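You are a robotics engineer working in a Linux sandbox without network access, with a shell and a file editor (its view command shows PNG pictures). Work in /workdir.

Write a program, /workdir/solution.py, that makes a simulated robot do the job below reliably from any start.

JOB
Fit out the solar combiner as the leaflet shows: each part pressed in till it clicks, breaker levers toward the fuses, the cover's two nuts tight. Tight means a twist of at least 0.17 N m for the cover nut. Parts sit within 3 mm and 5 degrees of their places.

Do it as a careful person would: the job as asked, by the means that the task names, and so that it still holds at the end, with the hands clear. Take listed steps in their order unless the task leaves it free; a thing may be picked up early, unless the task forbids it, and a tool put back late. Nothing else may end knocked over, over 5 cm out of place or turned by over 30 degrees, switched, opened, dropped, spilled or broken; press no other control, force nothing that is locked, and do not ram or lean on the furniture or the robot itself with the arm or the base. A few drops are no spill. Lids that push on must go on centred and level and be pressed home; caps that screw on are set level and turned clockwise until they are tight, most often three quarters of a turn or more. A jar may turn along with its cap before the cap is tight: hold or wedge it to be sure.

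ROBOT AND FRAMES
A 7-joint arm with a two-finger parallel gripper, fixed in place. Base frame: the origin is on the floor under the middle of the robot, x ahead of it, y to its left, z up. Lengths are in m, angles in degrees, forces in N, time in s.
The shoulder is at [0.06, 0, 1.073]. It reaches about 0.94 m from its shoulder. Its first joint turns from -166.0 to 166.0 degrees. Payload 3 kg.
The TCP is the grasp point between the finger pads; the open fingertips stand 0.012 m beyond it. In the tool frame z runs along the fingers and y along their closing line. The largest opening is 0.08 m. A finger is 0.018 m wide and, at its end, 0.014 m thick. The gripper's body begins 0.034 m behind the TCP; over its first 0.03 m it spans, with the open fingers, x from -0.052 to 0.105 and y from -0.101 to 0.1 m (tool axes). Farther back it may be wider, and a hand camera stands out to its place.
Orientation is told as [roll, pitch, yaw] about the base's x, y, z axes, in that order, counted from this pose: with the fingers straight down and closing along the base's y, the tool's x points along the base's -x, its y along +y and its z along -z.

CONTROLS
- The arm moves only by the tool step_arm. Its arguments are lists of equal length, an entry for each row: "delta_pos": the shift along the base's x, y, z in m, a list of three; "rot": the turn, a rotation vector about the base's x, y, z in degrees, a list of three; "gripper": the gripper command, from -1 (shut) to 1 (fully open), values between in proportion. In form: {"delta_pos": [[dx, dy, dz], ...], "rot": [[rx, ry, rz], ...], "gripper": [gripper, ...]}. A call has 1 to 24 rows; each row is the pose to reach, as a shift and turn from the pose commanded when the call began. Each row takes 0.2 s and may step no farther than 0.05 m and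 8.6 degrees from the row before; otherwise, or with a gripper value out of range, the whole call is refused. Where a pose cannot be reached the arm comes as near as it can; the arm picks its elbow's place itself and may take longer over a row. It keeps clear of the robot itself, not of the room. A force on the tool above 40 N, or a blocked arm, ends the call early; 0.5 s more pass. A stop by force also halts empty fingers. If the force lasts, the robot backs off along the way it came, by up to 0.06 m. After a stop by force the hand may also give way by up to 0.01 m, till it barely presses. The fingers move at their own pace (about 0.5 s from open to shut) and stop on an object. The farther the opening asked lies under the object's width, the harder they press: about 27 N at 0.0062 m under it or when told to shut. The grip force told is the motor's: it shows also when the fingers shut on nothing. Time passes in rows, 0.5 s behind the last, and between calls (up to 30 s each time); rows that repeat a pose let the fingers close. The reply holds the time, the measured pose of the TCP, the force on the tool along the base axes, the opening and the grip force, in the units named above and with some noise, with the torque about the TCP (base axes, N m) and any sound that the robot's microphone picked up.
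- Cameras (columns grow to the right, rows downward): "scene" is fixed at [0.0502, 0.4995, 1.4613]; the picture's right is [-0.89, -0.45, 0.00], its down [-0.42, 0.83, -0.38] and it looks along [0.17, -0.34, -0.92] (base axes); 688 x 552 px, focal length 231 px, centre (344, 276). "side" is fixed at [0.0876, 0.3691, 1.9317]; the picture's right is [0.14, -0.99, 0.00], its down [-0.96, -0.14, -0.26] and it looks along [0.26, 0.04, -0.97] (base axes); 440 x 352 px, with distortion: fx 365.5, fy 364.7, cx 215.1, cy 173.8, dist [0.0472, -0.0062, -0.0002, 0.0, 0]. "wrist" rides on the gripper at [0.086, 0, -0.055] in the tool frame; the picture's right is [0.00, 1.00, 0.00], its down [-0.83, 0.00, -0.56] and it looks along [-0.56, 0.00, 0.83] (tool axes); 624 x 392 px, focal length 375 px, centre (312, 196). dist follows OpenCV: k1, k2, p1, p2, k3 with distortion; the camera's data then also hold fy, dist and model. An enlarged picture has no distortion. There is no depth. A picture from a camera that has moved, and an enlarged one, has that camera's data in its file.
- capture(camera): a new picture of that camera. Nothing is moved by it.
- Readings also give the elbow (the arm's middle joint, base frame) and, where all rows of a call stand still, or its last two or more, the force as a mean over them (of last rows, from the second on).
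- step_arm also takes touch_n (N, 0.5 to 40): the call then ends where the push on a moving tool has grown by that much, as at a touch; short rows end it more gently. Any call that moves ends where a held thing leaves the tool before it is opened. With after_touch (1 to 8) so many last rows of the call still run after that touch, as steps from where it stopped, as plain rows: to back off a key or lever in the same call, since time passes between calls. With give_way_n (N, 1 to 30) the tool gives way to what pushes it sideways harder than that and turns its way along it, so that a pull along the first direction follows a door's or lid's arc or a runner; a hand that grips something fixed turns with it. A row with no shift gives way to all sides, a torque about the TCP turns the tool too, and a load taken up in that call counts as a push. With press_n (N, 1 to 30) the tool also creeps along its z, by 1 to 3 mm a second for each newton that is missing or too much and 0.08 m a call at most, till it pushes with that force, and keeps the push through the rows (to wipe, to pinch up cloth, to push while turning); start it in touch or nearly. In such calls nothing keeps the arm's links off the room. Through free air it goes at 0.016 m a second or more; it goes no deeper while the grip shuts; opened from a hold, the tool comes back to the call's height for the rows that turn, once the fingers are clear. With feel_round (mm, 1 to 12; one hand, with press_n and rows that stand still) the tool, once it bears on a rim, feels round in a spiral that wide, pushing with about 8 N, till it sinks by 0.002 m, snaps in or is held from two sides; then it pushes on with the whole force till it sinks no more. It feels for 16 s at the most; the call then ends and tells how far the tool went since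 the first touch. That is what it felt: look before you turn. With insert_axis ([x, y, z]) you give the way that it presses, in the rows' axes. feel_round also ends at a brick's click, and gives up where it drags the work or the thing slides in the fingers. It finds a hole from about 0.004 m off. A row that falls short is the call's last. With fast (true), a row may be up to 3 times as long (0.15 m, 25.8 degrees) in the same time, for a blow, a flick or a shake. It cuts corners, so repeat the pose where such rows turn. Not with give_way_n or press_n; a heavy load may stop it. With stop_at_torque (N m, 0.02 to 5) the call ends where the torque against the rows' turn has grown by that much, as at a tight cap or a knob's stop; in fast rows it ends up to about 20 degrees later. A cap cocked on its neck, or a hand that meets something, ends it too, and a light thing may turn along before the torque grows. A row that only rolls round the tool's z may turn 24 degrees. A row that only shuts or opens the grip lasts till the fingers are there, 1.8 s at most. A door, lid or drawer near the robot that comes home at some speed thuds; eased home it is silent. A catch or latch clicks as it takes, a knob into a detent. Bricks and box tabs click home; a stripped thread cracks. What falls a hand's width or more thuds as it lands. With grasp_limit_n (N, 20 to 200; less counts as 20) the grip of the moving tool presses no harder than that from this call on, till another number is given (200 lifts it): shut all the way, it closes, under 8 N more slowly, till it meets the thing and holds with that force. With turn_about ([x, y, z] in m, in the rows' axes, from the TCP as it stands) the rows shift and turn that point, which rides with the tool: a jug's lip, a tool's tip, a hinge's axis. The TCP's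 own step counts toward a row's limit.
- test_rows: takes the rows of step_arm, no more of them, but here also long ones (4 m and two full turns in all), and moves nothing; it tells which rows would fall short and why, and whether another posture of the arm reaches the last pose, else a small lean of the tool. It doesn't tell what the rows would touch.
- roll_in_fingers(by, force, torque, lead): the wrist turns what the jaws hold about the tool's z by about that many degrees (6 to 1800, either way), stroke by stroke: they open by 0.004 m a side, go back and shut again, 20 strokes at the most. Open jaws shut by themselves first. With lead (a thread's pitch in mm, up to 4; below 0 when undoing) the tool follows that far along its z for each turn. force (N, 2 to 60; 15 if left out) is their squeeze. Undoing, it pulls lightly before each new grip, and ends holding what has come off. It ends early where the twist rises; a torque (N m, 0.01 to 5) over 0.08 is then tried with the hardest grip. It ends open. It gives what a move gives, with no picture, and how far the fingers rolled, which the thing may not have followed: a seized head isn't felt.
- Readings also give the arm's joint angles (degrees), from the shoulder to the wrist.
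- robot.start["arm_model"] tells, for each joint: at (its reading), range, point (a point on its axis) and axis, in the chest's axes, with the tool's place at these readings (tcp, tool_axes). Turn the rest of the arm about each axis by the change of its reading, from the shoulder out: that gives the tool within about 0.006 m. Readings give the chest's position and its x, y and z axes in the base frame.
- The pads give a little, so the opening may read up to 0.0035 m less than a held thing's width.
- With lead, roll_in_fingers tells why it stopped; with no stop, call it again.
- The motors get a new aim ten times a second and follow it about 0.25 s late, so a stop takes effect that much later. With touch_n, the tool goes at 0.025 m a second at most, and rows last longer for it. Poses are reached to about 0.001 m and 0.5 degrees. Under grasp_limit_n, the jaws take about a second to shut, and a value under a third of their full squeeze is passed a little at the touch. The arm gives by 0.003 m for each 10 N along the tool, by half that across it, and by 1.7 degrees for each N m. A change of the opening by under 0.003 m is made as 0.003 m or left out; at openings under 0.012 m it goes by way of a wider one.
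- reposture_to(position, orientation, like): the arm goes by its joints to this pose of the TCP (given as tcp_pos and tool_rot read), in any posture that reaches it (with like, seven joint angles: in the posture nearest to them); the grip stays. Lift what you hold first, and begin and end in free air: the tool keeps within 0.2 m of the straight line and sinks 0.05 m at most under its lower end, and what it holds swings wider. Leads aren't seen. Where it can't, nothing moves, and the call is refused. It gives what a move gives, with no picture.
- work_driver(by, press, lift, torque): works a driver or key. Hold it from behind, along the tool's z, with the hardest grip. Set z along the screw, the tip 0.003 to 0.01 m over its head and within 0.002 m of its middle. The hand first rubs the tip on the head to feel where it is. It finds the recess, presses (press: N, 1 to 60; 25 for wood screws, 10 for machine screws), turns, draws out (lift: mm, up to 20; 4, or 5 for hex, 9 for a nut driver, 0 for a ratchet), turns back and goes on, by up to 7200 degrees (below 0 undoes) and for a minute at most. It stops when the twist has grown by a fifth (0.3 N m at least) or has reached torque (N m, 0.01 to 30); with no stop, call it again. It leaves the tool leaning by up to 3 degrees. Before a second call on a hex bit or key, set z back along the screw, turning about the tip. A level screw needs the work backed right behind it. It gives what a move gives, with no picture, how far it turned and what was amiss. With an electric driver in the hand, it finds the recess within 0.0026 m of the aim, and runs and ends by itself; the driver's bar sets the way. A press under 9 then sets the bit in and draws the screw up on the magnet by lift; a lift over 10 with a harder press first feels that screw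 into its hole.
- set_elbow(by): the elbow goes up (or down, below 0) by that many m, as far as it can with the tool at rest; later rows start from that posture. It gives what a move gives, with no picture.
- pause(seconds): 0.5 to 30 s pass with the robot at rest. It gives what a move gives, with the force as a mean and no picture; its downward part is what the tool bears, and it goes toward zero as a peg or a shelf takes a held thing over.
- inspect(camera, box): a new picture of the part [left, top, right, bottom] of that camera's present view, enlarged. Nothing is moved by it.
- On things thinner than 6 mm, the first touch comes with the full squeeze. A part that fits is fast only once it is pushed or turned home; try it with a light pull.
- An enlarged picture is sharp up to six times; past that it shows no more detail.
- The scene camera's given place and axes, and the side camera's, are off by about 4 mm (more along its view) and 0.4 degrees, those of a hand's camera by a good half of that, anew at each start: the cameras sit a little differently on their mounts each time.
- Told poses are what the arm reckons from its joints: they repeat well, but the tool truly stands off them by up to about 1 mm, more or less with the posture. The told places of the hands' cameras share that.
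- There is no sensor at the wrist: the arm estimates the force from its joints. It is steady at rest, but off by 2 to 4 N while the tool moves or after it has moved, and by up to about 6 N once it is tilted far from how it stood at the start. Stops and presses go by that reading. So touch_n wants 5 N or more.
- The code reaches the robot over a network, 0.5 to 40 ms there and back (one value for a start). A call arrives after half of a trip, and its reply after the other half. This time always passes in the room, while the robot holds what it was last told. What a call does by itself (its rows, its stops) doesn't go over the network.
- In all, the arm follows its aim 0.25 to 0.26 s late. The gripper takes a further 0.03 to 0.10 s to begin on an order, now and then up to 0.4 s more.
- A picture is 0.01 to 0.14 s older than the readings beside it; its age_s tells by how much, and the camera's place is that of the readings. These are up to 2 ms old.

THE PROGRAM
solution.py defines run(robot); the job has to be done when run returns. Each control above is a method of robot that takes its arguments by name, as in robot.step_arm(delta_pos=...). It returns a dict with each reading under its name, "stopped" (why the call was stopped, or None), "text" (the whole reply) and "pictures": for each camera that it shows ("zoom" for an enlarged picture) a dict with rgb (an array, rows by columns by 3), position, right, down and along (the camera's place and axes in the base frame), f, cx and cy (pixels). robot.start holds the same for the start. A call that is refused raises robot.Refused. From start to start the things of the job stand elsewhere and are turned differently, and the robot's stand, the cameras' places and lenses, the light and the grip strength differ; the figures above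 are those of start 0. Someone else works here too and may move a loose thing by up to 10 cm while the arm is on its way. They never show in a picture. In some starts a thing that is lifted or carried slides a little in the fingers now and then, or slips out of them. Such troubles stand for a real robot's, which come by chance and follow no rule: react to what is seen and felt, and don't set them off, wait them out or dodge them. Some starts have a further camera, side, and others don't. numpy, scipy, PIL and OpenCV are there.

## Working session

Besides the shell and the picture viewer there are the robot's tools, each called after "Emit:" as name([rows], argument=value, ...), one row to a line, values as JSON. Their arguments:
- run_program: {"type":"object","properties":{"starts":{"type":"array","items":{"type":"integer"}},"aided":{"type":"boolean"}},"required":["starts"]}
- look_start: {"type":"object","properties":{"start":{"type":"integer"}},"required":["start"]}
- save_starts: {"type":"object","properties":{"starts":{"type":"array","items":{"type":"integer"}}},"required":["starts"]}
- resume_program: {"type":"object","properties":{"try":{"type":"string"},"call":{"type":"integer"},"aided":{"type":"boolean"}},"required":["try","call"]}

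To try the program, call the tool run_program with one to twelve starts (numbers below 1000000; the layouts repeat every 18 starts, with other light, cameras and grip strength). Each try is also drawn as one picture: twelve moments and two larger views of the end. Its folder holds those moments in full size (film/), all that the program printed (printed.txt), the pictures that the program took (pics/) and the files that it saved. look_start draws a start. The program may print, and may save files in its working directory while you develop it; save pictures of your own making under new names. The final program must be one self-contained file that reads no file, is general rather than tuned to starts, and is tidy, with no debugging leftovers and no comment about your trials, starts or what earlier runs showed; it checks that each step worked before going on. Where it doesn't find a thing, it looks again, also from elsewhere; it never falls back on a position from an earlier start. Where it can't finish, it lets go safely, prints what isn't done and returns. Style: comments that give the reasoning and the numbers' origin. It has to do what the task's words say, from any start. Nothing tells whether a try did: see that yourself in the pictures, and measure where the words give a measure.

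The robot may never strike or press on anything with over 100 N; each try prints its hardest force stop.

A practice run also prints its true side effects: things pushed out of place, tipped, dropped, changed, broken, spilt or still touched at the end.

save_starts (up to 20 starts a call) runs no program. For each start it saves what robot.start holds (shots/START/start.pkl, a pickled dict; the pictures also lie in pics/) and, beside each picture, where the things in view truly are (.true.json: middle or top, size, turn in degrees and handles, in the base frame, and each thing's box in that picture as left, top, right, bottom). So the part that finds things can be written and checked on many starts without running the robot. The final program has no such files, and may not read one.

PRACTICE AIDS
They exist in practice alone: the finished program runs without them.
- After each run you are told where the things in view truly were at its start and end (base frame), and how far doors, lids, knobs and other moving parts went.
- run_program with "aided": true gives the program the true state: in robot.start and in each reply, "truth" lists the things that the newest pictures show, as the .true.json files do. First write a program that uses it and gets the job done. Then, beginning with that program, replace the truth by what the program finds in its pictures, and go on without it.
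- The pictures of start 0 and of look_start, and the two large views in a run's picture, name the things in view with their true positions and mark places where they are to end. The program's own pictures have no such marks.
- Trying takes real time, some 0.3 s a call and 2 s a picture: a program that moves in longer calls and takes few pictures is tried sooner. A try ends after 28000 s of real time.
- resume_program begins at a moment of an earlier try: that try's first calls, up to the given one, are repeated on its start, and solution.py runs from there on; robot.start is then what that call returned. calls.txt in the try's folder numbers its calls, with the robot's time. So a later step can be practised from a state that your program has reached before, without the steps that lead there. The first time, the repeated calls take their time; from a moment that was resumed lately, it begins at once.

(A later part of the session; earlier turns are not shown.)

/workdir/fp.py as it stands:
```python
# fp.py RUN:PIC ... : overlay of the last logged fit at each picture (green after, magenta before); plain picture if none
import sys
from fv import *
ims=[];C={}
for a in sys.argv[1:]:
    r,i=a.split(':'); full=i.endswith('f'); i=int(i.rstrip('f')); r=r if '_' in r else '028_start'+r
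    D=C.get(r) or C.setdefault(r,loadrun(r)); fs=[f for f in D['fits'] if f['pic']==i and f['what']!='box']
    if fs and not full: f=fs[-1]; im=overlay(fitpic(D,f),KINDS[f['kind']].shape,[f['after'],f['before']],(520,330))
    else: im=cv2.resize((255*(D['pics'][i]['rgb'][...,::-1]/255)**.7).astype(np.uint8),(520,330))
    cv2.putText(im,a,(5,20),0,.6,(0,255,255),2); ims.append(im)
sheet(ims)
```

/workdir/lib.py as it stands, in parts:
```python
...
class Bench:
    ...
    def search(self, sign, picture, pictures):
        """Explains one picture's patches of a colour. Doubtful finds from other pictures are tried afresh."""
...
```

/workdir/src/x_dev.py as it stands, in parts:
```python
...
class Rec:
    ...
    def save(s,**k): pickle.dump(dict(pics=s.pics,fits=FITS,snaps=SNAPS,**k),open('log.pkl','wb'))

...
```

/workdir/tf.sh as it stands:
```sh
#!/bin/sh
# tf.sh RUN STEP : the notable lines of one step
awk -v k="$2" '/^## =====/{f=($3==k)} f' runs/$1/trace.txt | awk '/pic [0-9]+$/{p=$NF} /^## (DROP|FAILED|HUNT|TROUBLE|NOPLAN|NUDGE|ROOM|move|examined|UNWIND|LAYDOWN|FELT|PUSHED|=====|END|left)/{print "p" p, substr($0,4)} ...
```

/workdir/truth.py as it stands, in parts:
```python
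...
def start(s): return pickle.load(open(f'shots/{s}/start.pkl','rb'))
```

```bash
cd /workdir && sh tf.sh 028_start65 12; sh tf.sh 028_start65 13 | tail -8; grep -n "heard" runs/028_start65/trace.txt | tail -6 | sed 's/ F\[.*heard/ heard/' | cut -c1-150;  grep "^\[1235\]" runs/028_start65/trace.txt | sed 's/.*||//'; python3 -c "
from PIL import Image
im=Image.open('runs/028_start65/film.png'); print(im.size); im.resize((im.width*1400//max(im.size),im.height*1400//max(im.size))).save('v/p.png')"
```

```text
p ===== 12 clear cover 2299
p253 examined clear cover [(0.7,'te [-0.5,-0.3,-0.6] z 0.787 tilt 0')]
p253 move clear cover 0 0 30 True from [306,-69,84]
p256 DROP clear cover [0,0,131] pic 256
p258 HUNT clear cover ((0.3),'[88.5,27.8,51.9][-31.1,8.7,99.3]','te [2.8,12.2,-10.9] z 0.823 tilt 16')
p261 HUNT clear cover ((0.3),'[87.8,28.5,50.8][-8.5,-29,-76.8]','te [3.1,11.4,-9.9] z 0.823 tilt 16')
p276 HUNT clear cover ((0.3),'[31.5,40.8,47.3][-32.4,-8.2,-143.9]','te [29.6,7.2,-7.5] z 0.823 tilt 16')
p279 HUNT clear cover ((0.44),'[54,44.1,41.5][-24.1,-12.1,-158.5]','te [11.9,5,-3.5] z 0.823 tilt 16')
p279 TROUBLE no clear cover is to be seen
p295 HUNT clear cover ((0.27),'[28.9,38.4,48.9][-33.9,-8.5,-141.5]','te [31.6,8.8,-8.6] z 0.823 tilt 16')
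p298 HUNT clear cover ((0.31),'[32.2,40.3,47.2][-6.6,24.4,32.1]','te [29.1,7.6,-7.4] z 0.823 tilt 16')
p298 TROUBLE no clear cover is to be seen
p314 HUNT clear cover ((0.34),'[40.9,42.5,44.7][-7.3,21,26]','te [22.5,6.3,-5.8] z 0.823 tilt 16')
p317 HUNT clear cover ((0.31),'[32.9,40.5,47.1][-31.9,-8.7,-144.5]','te [28.6,7.4,-7.4] z 0.823 tilt 16')
p317 TROUBLE no clear cover is to be seen
p333 HUNT clear cover ((0.4),'[53.7,47.1,39.8][-7.7,19.9,25.1]','te [10.5,1.6,-1.2] z 0.823 tilt 16')
p336 HUNT clear cover ((0.33),'[44.2,46.5,41.6][-6.3,24.9,34]','te [16.9,1.2,-1.7] z 0.823 tilt 16')
p336 TROUBLE no clear cover is to be seen
p352 HUNT clear cover ((0.31),'[41.8,44,43.5][-7.1,22,28.4]','te [21.1,4.4,-4.4] z 0.823 tilt 16')
p355 HUNT clear cover ((0.3),'[88.9,28.3,51.2][-8.2,-29.4,-76.4]','te [2.4,11.7,-10.2] z 0.823 tilt 16')
p355 TROUBLE no clear cover is to be seen
p371 HUNT clear cover ((0.3),'[31.9,39.7,47.9][-6.5,24.6,32.4]','te [29.3,8.2,-8.1] z 0.823 tilt 16')
p374 HUNT clear cover ((0.3),'[88.4,29.5,50.6][-8,-28.9,-76.5]','te [2.7,10.8,-9.8] z 0.823 tilt 16')
p374 TROUBLE no clear cover is to be seen
p390 HUNT clear cover ((0.39),'[52.6,47.2,40.2][-26.9,-10.2,-152.5]','te [11.7,1.8,-1.7] z 0.823 tilt 16')
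p393 HUNT clear cover ((0.3),'[83.4,31.5,46.3][-29.2,11.7,97.3]','te [5.3,7.3,-5.5] z 0.823 tilt 16')
p393 TROUBLE no clear cover is to be seen
p393 FAILED 12 no clear cover is to be seen
p ===== 13 cover nut 2913
p395 examined cover nut [(0.76,'te [0.2,-0.7,0] z 0.752 tilt 0'),(0.48,'te [-15,-11.6,1.3] z 0.752 tilt 0')]
p395 move cover nut 0 0 22 True from [-297,-128,12]
p400 left te [0.3,-0.5,-1.3] z 0.852 tilt 0
979:[699] t1432.7  (16, [0.2, -0.0, -31.5]) {'touch_n': 26} z0.7753 heard: snap', "stopped in row 16: the force on the tool changed by as much as was 
1040:[740] t1491.3  (16, [-0.0, -0.1, -30.3]) {'touch_n': 26} z0.7732 heard: snap', "stopped in row 16: the force on the tool changed by as much as wa
1074:[763] t1519.8  (16, [0.8, -0.1, -30.3]) {'touch_n': 26} z0.776 heard: snap', "stopped in row 16: the force on the tool changed by as much as was 
1176:[836] t1635.6  (20, [-0.1, -0.1, -38.8]) {'touch_n': 26} z0.7974 heard: snap'] || p[0.5595, 0.1054, 0.7974] r[0.0, 0.9, 0.4] j[2, 24, 8, 134, -8,
1645:[1235] t2492.0  (20, [96.1, -565.2, 56.8])  z0.8882 heard: pop', 'stops so far: 1, the hardest at 41 N', 'stopped in row 18: the force on the too
1647:[1236] t2492.9  (2, [0.0, 0.0, 20.0])  z0.9105 heard: snap', 'stops so far: 1, the hardest at 41 N'] || p[0.5973, 0.1089, 0.9105] r[-0.5, 26.0, 3
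 p[0.597, 0.096, 0.8882] r[-0.5, 26.8, 35.0] j[40, 30, -30, 107, 4, 71, -26]
(1280, 1000)
```

View /workdir/v/p.png

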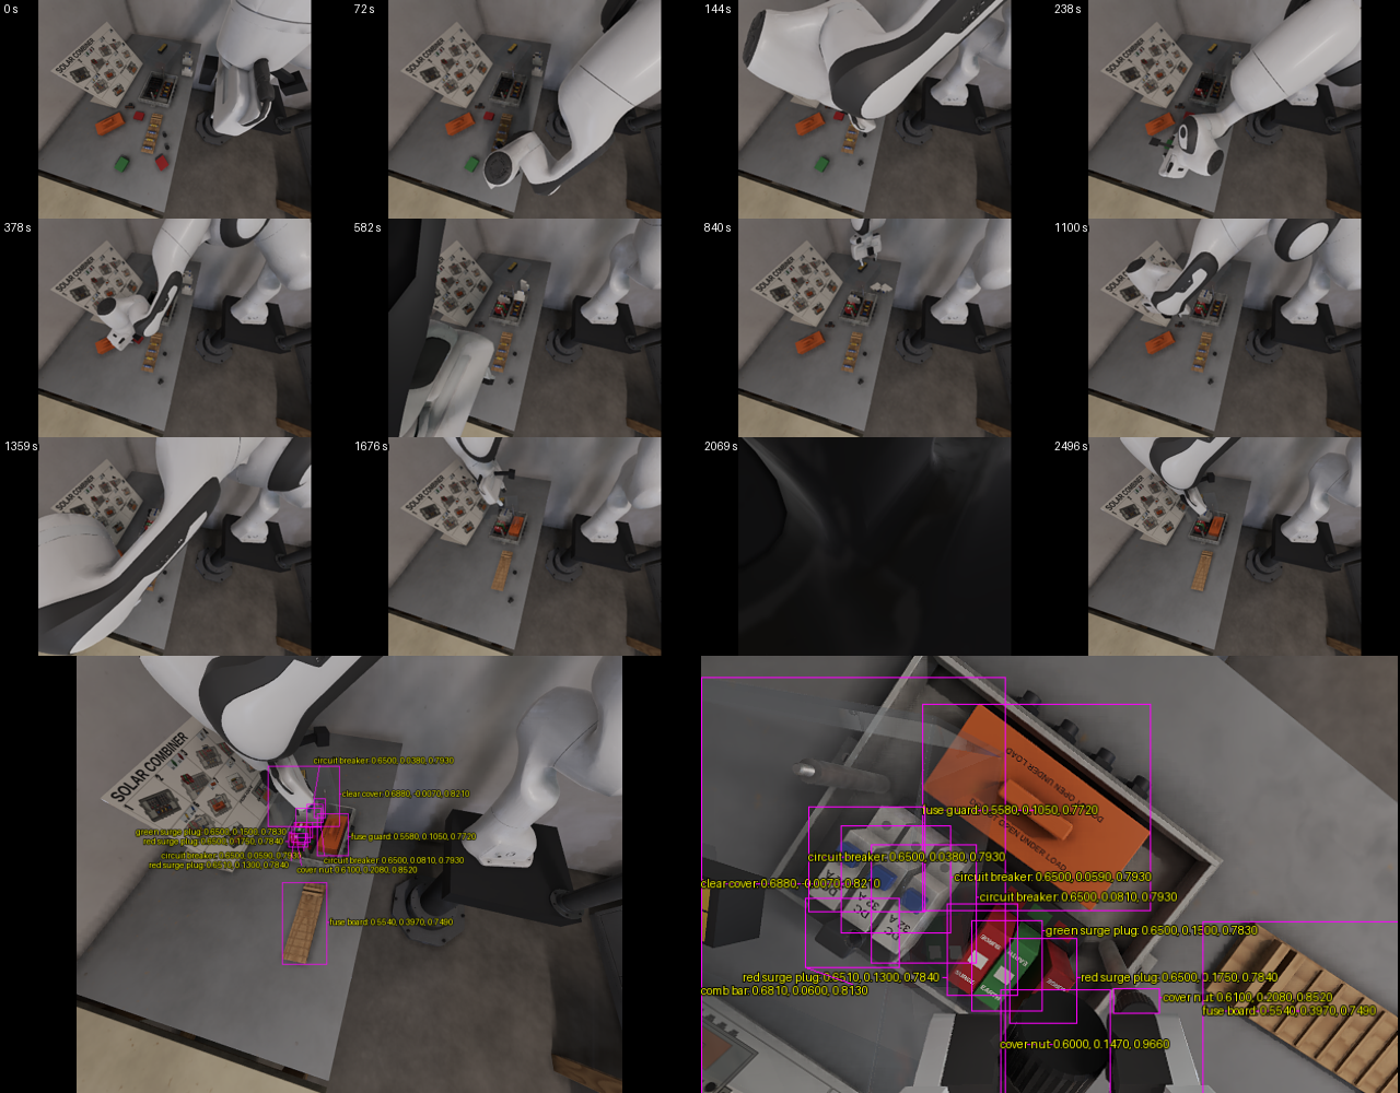

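```bash
cd /workdir && cat > td.py <<'E'
# td.py RUNPREFIX : drops by kind with outcome of their step
import re,glob,sys,collections
rows=collections.defaultdict(list)
for f in sorted(glob.glob(f'runs/{sys.argv[1]}_start*/trace.txt')):
    s=re.search(r'start(\d+)',f)[1]
    for blk in open(f).read().split('## ===== ')[1:]:
        k=blk.split()[0]; ds=re.findall(r'## DROP (.*?) \[(.*?)\]',blk)
        bad='## FAILED' in blk; tr=len([t for t in re.findall('## TROUBLE (.*)',blk) if 'slipped' not in t]); nu=blk.count('## NUDGE')
        for i,(n,p) in enumerate(ds):
            last=i==len(ds)-1
            rows[n.split()[-1]].append(p.replace('.0','').replace(' ','')+(f"<{s}:{k}{'X' if bad else ''}{'t%d'%tr if tr else ''}{'n%d'%nu if nu else ''}>" if last and (bad or tr or nu) else ''))
for n,v in rows.items(): print(n,len(v),' '.join(v))
E
python3 td.py 028; python3 fp.py 65:256f 65:257f 65:258f 70:78f 70:79f 70:80f 61:341f 69:234f 69:235f
```

```text
plug 37 -45,40,91 -296,57,74<60:1t1> -437,24,28 -370,71,34<60:2Xt6> -189,35,28 -205,-34,40<62:1t1> -125,63,58 -265,8,43 -194,-9,35 -64,36,118 -454,-8,30 -160,35,98 -389,-138,56 -257,-119,43 -369,42,30 -128,-120,52 -126,-132,40 -46,40,94<66:1Xt7n30> -266,114,61 -220,20,20 -328,19,40 -335,18,41 -23,40,53 -343,-106,56 -137,175,64 -279,-5,75 -281,12,41 -236,14,55 -205,-163,41 -39,29,112 -87,41,126 -67,40,126<70:0t1> -45,41,53 -70,40,118<70:1Xt6> -295,-131,21 -351,-117,29 -324,-116,20
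breaker 17 183,-87,92 24,40,56<60:3t2> 46,40,53 336,-105,101 206,-11,102 24,41,52 67,41,130 298,-129,39 137,10,130 75,-7,129<65:3t1> -275,74,42 -282,62,39<65:4t3> 124,-2,130 198,-140,94 147,-93,110 288,-56,98 224,-43,98
bar 7 -359,33,34 -351,40,35 -240,-34,36 -43,88,99<61:6Xt6n30> 10,-153,63 221,-106,36 96,19,136<65:6t1n1>
fuse 25 -272,-84,62 47,-139,68 -76,-113,65 -208,-35,49<61:10t3n13> -208,-124,52 -331,-71,53 -215,-109,49 -256,-69,47 49,-81,68<64:10t1> -189,-60,73 -32,-133,67 -325,-86,51 -379,-11,40<67:10t1> -224,-101,52 -16,-52,68 -49,-140,68 -200,-59,55 -87,-2,135 -112,-3,137 49,-140,67 -135,-88,65 16,-52,68 48,-140,68 10,-163,54 -38,-117,68<71:8t2n10>
guard 6 -1,-51,60 -1,-52,127<61:11Xt7> -336,151,35 -189,66,117 225,24,96 123,27,131<69:11Xt6>
cover 5 0,1,96 0,0,131<65:12Xt7> 102,47,130 0,1,60 0,2,133
nut 13 168,-75,98 -308,-4,31 254,-66,35<66:14Xt7> -161,43,96 213,-41,71 -335,12,54 -304,58,37<67:14t1> -50,20,145 305,-129,20 2,-120,123 -103,0,136<69:13t3> -251,50,31 -183,14,76
```

View /workdir/v/p.png

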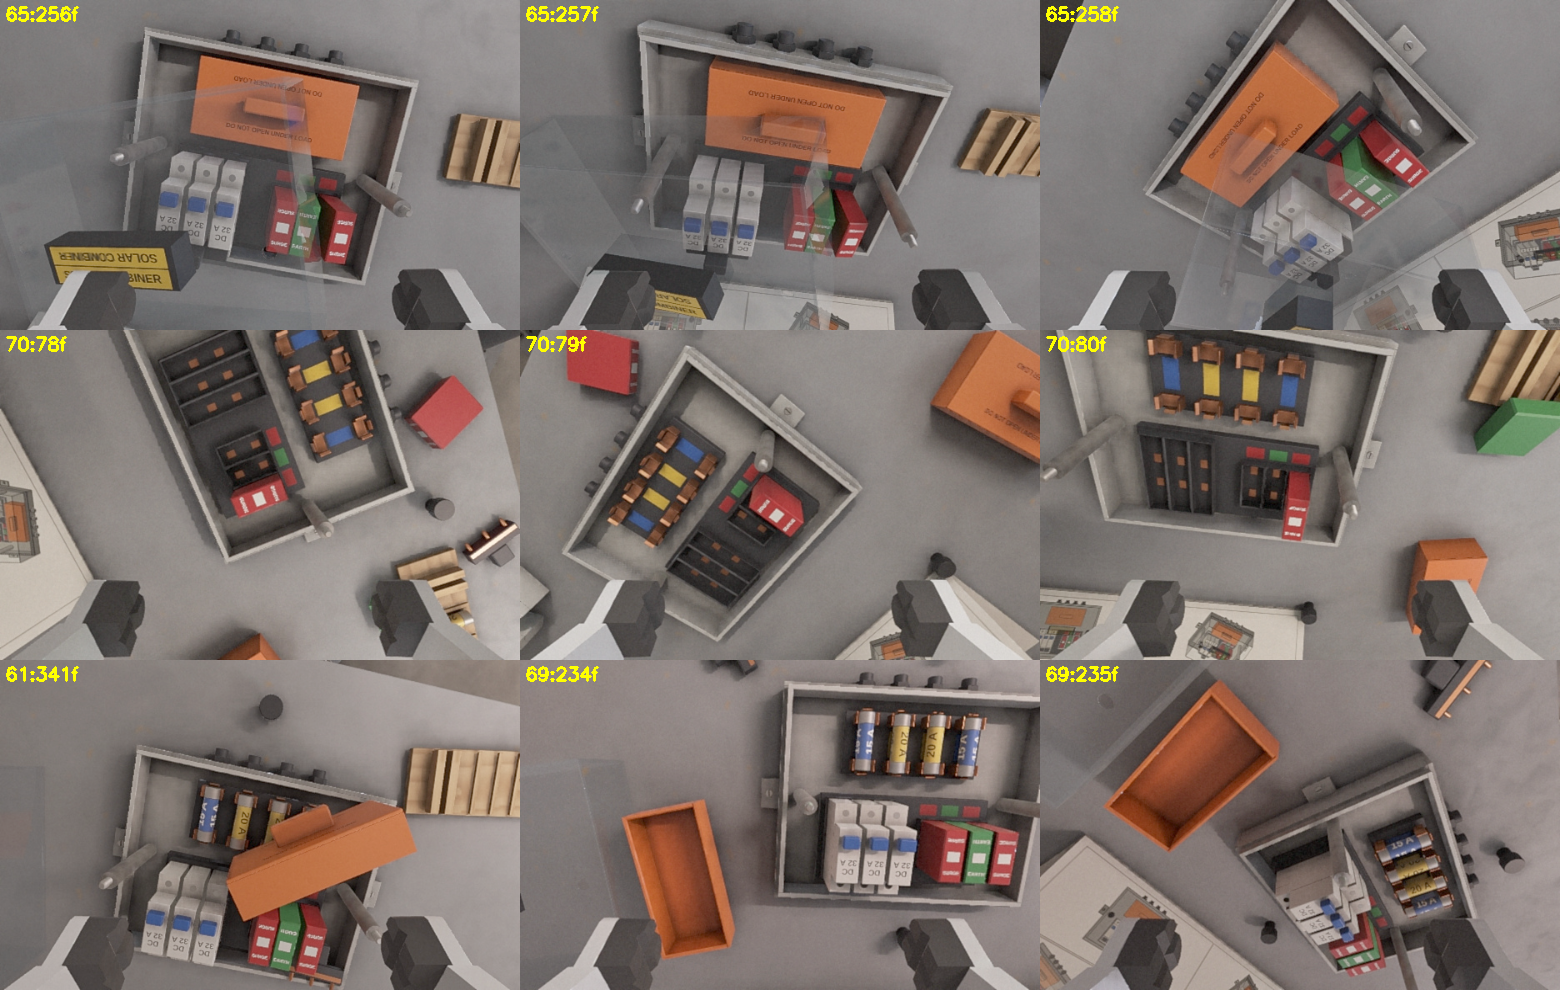

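```bash
cd /workdir && sed -n 1,175p src/e_vision.py; cat sn.py t24.py | cut -c1-240
```

```text
# ---------------------------------------------------------------- pictures

def ramp(value, low, high):
    return np.clip((value - low) / (high - low), 0, 1)


def grey_of(rgb):
    """The colour cast: the median tint of the pixels that are nearly grey, as most of the room is."""
    pixels = np.asarray(rgb, np.float32)[::3, ::3].reshape(-1, 3) + 1
    tint = pixels / pixels.mean(1, keepdims=True)
    plain = (np.ptp(tint, axis=1) < 0.3) & (pixels.mean(1) > 25) & (pixels.max(1) < 245)
    return np.median(tint[plain], axis=0) if plain.sum() > 50 else np.ones(3, np.float32)


# The kit's colours in the plane (log red/green, log green/blue): hue, its spread and the least strength.
HUES = {'red': (0, 12, 0.20), 'orange': (40, 12, 0.42), 'copper': (40, 15, 0.12), 'wood': (51, 10, 0.14),
        'yellow': (79, 9, 0.26), 'green': (139, 20, 0.12), 'blue': (-115, 20, 0.12)}


class Picture:
    """A picture with its camera. `mount` corrects the told camera pose, in the camera's own axes.

    blockers: (shape, pose) of what stands in the way of the view.
    """

    def __init__(self, data, mount=np.eye(4), grey=None, blockers=()):
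        axes = Rotation.from_matrix(np.c_[data['right'], data['down'], data['along']]).as_matrix()
        self.told = pose(data['position'], axes)
        self.focus = np.array([data['f'], data.get('fy', data['f'])])
        self.centre = np.array([data['cx'], data['cy']]) - 0.5
        self.bend = data.get('dist', (0, 0))[:2]
        self.rgb = cv2.GaussianBlur(np.asarray(data['rgb'], np.float32), (0, 0), 0.8)
        self.grey = grey_of(self.rgb) if grey is None else grey
        self.size = np.array(self.rgb.shape[1::-1])
        self.blockers, self.line_maps = list(blockers), {}
        self.remount(mount)

    def remount(self, mount):
        self.pose = self.told @ mount
        self.eye = self.pose[:3, 3]

    def project(self, points):
        local = (np.asarray(points) - self.eye) @ self.pose[:3, :3]
        flat = local[..., :2] / np.maximum(local[..., 2:], 1e-3)
        r2 = np.minimum((flat ** 2).sum(-1, keepdims=True), 2.0)
        return flat * (1 + self.bend[0] * r2 + self.bend[1] * r2 ** 2) * self.focus + self.centre

    def point_at(self, pixel, z):
        """Where the hand camera's line of sight through a pixel has height z."""
        ray = self.pose[:3, :3] @ np.r_[(pixel - self.centre) / self.focus, 1]
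        return self.eye + ray * (z - self.eye[2]) / min(ray[2], -0.05)

    def scale(self, points):
        """Pixels per metre at these points."""
        return self.focus[0] / np.maximum((np.asarray(points) - self.eye) @ self.pose[:3, 2], 1e-3)

    def shows(self, pixels, border=2):
        return ((pixels >= border) & (pixels <= self.size - 1 - border)).all(-1)

    def sample(self, pixels, image):
        grid = np.clip(pixels, -9, 9999).astype(np.float32).reshape(-1, pixels.shape[-2], 2)
        values = cv2.remap(image, grid, None, cv2.INTER_LINEAR, borderMode=cv2.BORDER_REPLICATE)
        return values.reshape(pixels.shape[:-1] + values.shape[2:])

    def unblocked(self, points, blockers=()):
        seen = self.shows(self.project(points), 4)
        for shape, where in self.blockers + list(blockers):
            back = inverse(where)
            seen[seen] = ~shape.hides(apply(back, points[seen]), apply(back, self.eye), grown=1.5 * MM)
        return seen

    def share_seen(self, shape, at, blockers=()):
        """The share of a shape's edges that nothing hides."""
        return self.unblocked(apply(at, shape.point[shape.edges(at, self.eye)]), blockers).mean()

    def colours(self):
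        """How much each pixel looks like each of the kit's colours, 0 to 1."""
        logs = np.log(self.rgb / self.grey + 12).astype(np.float32)  # the offset calms the grain in dark places
        warm, sunny = logs[..., 0] - logs[..., 1], logs[..., 1] - logs[..., 2]
        hue, strength = np.degrees(np.arctan2(sunny, warm)), np.hypot(warm, sunny)
        maps = {name: ramp(np.abs(wrap(hue - middle)), spread + 9, spread) * ramp(strength, least, least + 0.12)
                for name, (middle, spread, least) in HUES.items()}
        maps['wood'] *= ramp(strength, 0.62, 0.52)
        maps['plain'] = ramp(strength, 0.24, 0.12)
        # Dark and pale are told against the surroundings, since the light falls off along the bench.
        light = logs.mean(2)
        around = cv2.medianBlur(cv2.resize(light * 40, None, fx=0.25, fy=0.25).astype(np.uint8), 31)
        light -= cv2.resize(around, tuple(self.size)).astype(np.float32) / 40
        maps['dark'] = maps['plain'] * ramp(light, -0.12, -0.40)
        maps['pale'] = maps['plain'] * ramp(light, -0.60, 0.15)
        return maps

    def lines(self, colour):
        """The direction of edges as a vector at twice their angle, about 1 long on the sharpest edge nearby."""
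        if colour not in self.line_maps:
            layers = np.dstack([np.sqrt(self.rgb + 8), cv2.GaussianBlur(self.colours[colour], (0, 0), 0.8) * 2.5])
            dx, dy = (cv2.Sobel(layers, -1, *order) / 8 for order in ((1, 0), (0, 1)))
            xx, yy, xy = (dx * dx).sum(2), (dy * dy).sum(2), (dx * dy).sum(2)
            sharpest = cv2.dilate(xx + yy, np.ones((5, 5), np.uint8)) + 0.25 ** 2
            self.line_maps[colour] = 1.4 * cv2.GaussianBlur(np.dstack([xx - yy, 2 * xy]) / sharpest[..., None], (0, 0), 1)
        return self.line_maps[colour]

    def outside(self, shapes, colour=None):
        """A map that is 0 on and just around these shapes, or their pieces of one colour, and 1 elsewhere."""
        free = np.ones(self.rgb.shape[:2], np.float32)
        for shape, at in shapes:
            for corners in [corners for corners, own in shape.pieces if colour in (None, own)]:
                outline = cv2.convexHull(self.project(apply(at, corners)).clip(-5000, 5000).round().astype(np.int32))
                cv2.fillConvexPoly(free, outline, 0)
                cv2.polylines(free, [outline], True, 0, 5)
        return free

    def colour_match(self, shape, at, offsets=np.zeros((1, 2)), blockers=()):
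        """How well a shape's colours are borne out (0 to 1), for each of some shifts in pixels."""
        matches = []
        for colour, points, weight in shape.faces(at, self.eye):
            seen = self.unblocked(points, blockers)
            if seen.any():
                values = self.sample(self.project(points[seen]) + offsets[:, None], self.colours[colour])
                matches.append(values @ weight[seen] / weight[seen].sum())
        return np.mean(matches, axis=0) if matches else np.zeros(len(offsets))

    def line_match(self, shape, at, offsets, colour):
        """How well a shape's edges are borne out (0 to 1), for each of some shifts in pixels."""
        index = shape.edges(at, self.eye)[::2]
        points = apply(at, shape.point[index])
        pixels = self.project(points)
        dx, dy = (self.project(points + shape.tangent[index] @ at[:3, :3].T * MM) - pixels).T
        wanted = np.c_[dy * dy - dx * dx, -2 * dx * dy] * (self.shows(pixels) / (dx * dx + dy * dy + 1e-9))[:, None]
        found = self.sample(pixels + offsets[:, None], self.lines(colour)).reshape(len(offsets), -1)
        return (found @ wanted.ravel().astype(np.float32)).clip(0) / len(index)

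    def outline_match(self, shape, at, offsets, colour):
        """How well a colour stops at the outline of a shape's part of that colour (0 to 1), for each shift."""
        outline = cv2.convexHull(self.project(apply(at, shape.parts[colour])).astype(np.float32))[:, 0]
        sides = np.roll(outline, -1, 0) - outline
        lengths = np.linalg.norm(sides, axis=1) + 1e-6
        ends = np.cumsum(lengths)
        along = (np.arange(32) + 0.5) / 32 * ends[-1]
        k = np.searchsorted(ends, along)
        pixels = outline[k] + sides[k] * (1 + (along - ends[k]) / lengths[k])[:, None]
        outward = 2 * sides[k, ::-1] * (1, -1) / lengths[k, None]
        inner, outer = (self.sample(pixels + side * outward + offsets[:, None], self.colours[colour]) for side in both(1))
        return (inner - outer).mean(1).clip(0)

    def likeliest(self, shape, poses, span, colour):
        """Tries these poses, each slid by up to `span` m along the bench. Returns the few that match best."""
        scale = self.scale(apply(poses[0], shape.middle))
        steps = np.linspace(-span, span, 2 * int(span / max(2 * MM, 1.5 / scale)) + 3) * scale
        offsets = np.array(list(itertools.product(steps, steps)))
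        scores = [self.line_match(shape, at, offsets, colour) for at in poses]
        if colour != 'dark':  # shadows run on from dark things
            scores = [(score + self.outline_match(shape, at, offsets, colour)) / 2 for score, at in zip(scores, poses)]
        finds = []
        for score, at in sorted(zip(scores, poses), key=lambda pair: -pair[0].max())[:6]:
            likely = np.argsort(-score)[:30]
            score = score[likely] * (0.3 + 0.7 * self.colour_match(shape, at, offsets[likely]))
            finds += [(value, at, offsets[k]) for value, k in zip(score, likely)]
        finds.sort(key=lambda find: -find[0])
        chosen = []
        for value, at, offset in finds:
            if value < max(0.15, 0.8 * finds[0][0]) or len(chosen) == 3:
                break
            middle = apply(at, shape.middle)
            at = pose(self.point_at(self.project(middle) + offset, middle[2]) - middle) @ at
            if all(np.abs(apply(at - other, shape.corners)).max() > 3.5 * MM for other in chosen):
                chosen.append(at)
        return chosen

    def spread_out(self, colour, width, free):
        """A colour's map, blurred to suit patches `width` m wide; the same with a peak on each patch; and the blur."""
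        sigma = 0.4 * width * self.scale(self.point_at(self.centre, TABLE_Z))
# helpers: rebuild the bench from a snap
from t4 import *
def from_snap(run,i):
    D=loadrun(run); S=D['snaps'][i]; s=int(run.split('start')[1])
    B=Bench(D['box']); B.leaflet=S['leaflet']
    B.things=[Thing(KINDS[n],at,sc) for n,at,sc in S['things']]; B.fitted=[Thing(KINDS[n],at,sc) for n,at,sc in S['fitted']]
    B.things=[t for t in B.things if t is B.things[S["thing"]] or t.score>CONFIRMED or not t.kind.holds or B.lacking(t.kind)>0 or setattr(t,"at",shift(9,9)) or 1]
    PL=Planner(Chain(start(s%18)),B); PL.ground=S['ground']
    return B,PL,B.things[S['thing']],STEPS[S['step']]
def loc(B,t): return (t.kind.name,round(float(t.score),2),(apply(inverse(B.box),t.middle)/MM).round().tolist())
from t4 import *
from fv import sheet,overlay
import glob,pickle
def samples(pre='016'):
    try: return pickle.load(open(f'samples{pre}.pkl','rb'))
    except FileNotFoundError: pass
    out=[]
    for r in sorted(glob.glob(f'runs/{pre}_start*')):
        D=loadrun(r[5:])
        for s in D.get('samples',[]):
            s=dict(s,run=r[9:],box=D['box'],mount=D['mount'],leaflet=D['leaflet'],pics=D['pics'][s['pic']:s['pic']+3])
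            T=[t for p in s['pics'] for t in p['truth'] if NM.get(t['name'],t['name'])==s['kind']]
            known=[apply(at,KINDS[n].bulk.middle) for n,at,*_ in s['fitted']+s['things'] if n==s['kind']]
            T=[t for t in T if all(np.linalg.norm(k-t['centre'])>.006 for k in known)]
            s['true']=min(T,key=lambda t:np.linalg.norm((t['centre']-s['at'][:3,3])[:2])) if T else None
            out.append(s)
    pickle.dump(out,open(f'samples{pre}.pkl','wb')); return out
def setup(s):
    B=Bench(s['box']); B.leaflet=s['leaflet']
    B.fitted=[Thing(KINDS[n],at,.8) for n,at in s['fitted']]; B.things=[Thing(KINDS[n],at,sc) for n,at,sc in s['things']]
    return B,[Picture(p,s['mount'],None,[(fingers(p['width']),toolof(p))]) for p in s['pics']]
if __name__=='__main__':
    S=samples(); ims=[]
    for i,s in enumerate(S):
        t=s['true']; B,P=setup(s); inv=inverse(s['box'])
        c=np.array(t['centre']) if t else s['at'][:3,3]
        print(i,s['run'],s['kind'],(apply(inv,s['at'][:3,3])/MM).round().astype(int),t and ((apply(inv,c)/MM).round().astype(int),t['tilt']))
        p=P[0]; q=p.project(c); h=max(.05,KINDS[s['kind']].bulk.radius*1.1)*p.scale(c)
        k=110/h; M=np.array([[k,0,110-k*q[0]],[0,k,110-k*q[1]]])
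        im=cv2.warpAffine((255*(p.rgb[...,::-1].clip(0,255)/255)**.7).astype(np.uint8),M,(220,220)); cv2.putText(im,str(i),(3,16),0,.6,(0,255,255),2); ims.append(im)
    sheet(ims,7)
```

```bash
cd /workdir && ls && wc -l src/*.py && cat final.sh build.sh sub.py
```

```text
ba.py
ba2.py
ba3.py
boxes0.pkl
build.sh
cal.pkl
ds.py
dv.py
ed1.py
ed10.py
ed2.py
ed3.py
ed4.py
ed5.py
ed6.py
ed7.py
ed8.py
ed9.py
final.sh
found0.pkl
found17.pkl
fp.py
fv.py
fw.py
lib.py
mont.py
o.prof
o1.txt
o2.txt
pics
pv.py
q12.pkl
runs
rv.py
samples016.pkl
shots
sn.py
solution.py
src
src_0640
start0
sub.py
t1.py
t10.py
t11.py
t12.py
t13.py
t14.py
t15.py
t16.py
t17.py
t18.py
t19.py
t2.py
t20.py
t21.py
t22.py
t23.py
t24.py
t25.py
t26.py
t27.py
t28.py
t29.py
t3.py
t30.py
t31.py
t32.py
t33.py
t34.py
t35.py
t36.py
t4.py
t5.py
t6.py
t7.py
t8.py
t9.py
td.py
tf.sh
tq.sh
tr.sh
truth.py
ts.sh
tune.py
tune2.py
v
x9.pkl
    97 src/a_head.py
    98 src/b_kin.py
   131 src/c_shape.py
   200 src/d_models.py
    13 src/e1.py
    26 src/e2.py
    18 src/e3.py
    13 src/e4.py
    47 src/e5.py
    13 src/e6.py
    37 src/e7.py
     9 src/e8.py
   234 src/e_vision.py
   126 src/f_fit.py
   179 src/g_arm.py
   227 src/h_bench.py
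   395 src/i_plan.py
   604 src/j_job.py
    19 src/k_run.py
    47 src/x_base.py
    44 src/x_dev.py
  2577 total
#!/bin/sh
# the self-contained program, without development lines
cd /workdir
cat src/[a-w]_*.py | grep -v '# dev$' > solution.py
python3 -c "import ast;ast.parse(open('solution.py').read())"
python3 -m pyflakes solution.py 2>/dev/null; wc -l solution.py; awk 'length>125' solution.py | wc -l
#!/bin/sh
# lib.py: library only (offline use); solution.py: library + extra files given
cd /workdir
cat src/[a-w]_*.py > lib.py
cat src/[a-w]_*.py "$@" > solution.py
python3 -c "import ast;ast.parse(open('solution.py').read())"
def sub(p,a,b,n=1):
    p='src/'+p; s=open(p).read(); assert s.count(a)>=1,(p,a); assert n==0 or s.count(a)==n,(p,a,s.count(a)); open(p,'w').write(s.replace(a,b))
def between(p,a,b,new):
    p='src/'+p; s=open(p).read(); i=s.index(a); j=s.index(b,i) if b else len(s); open(p,'w').write(s[:i]+new+s[j:])
```

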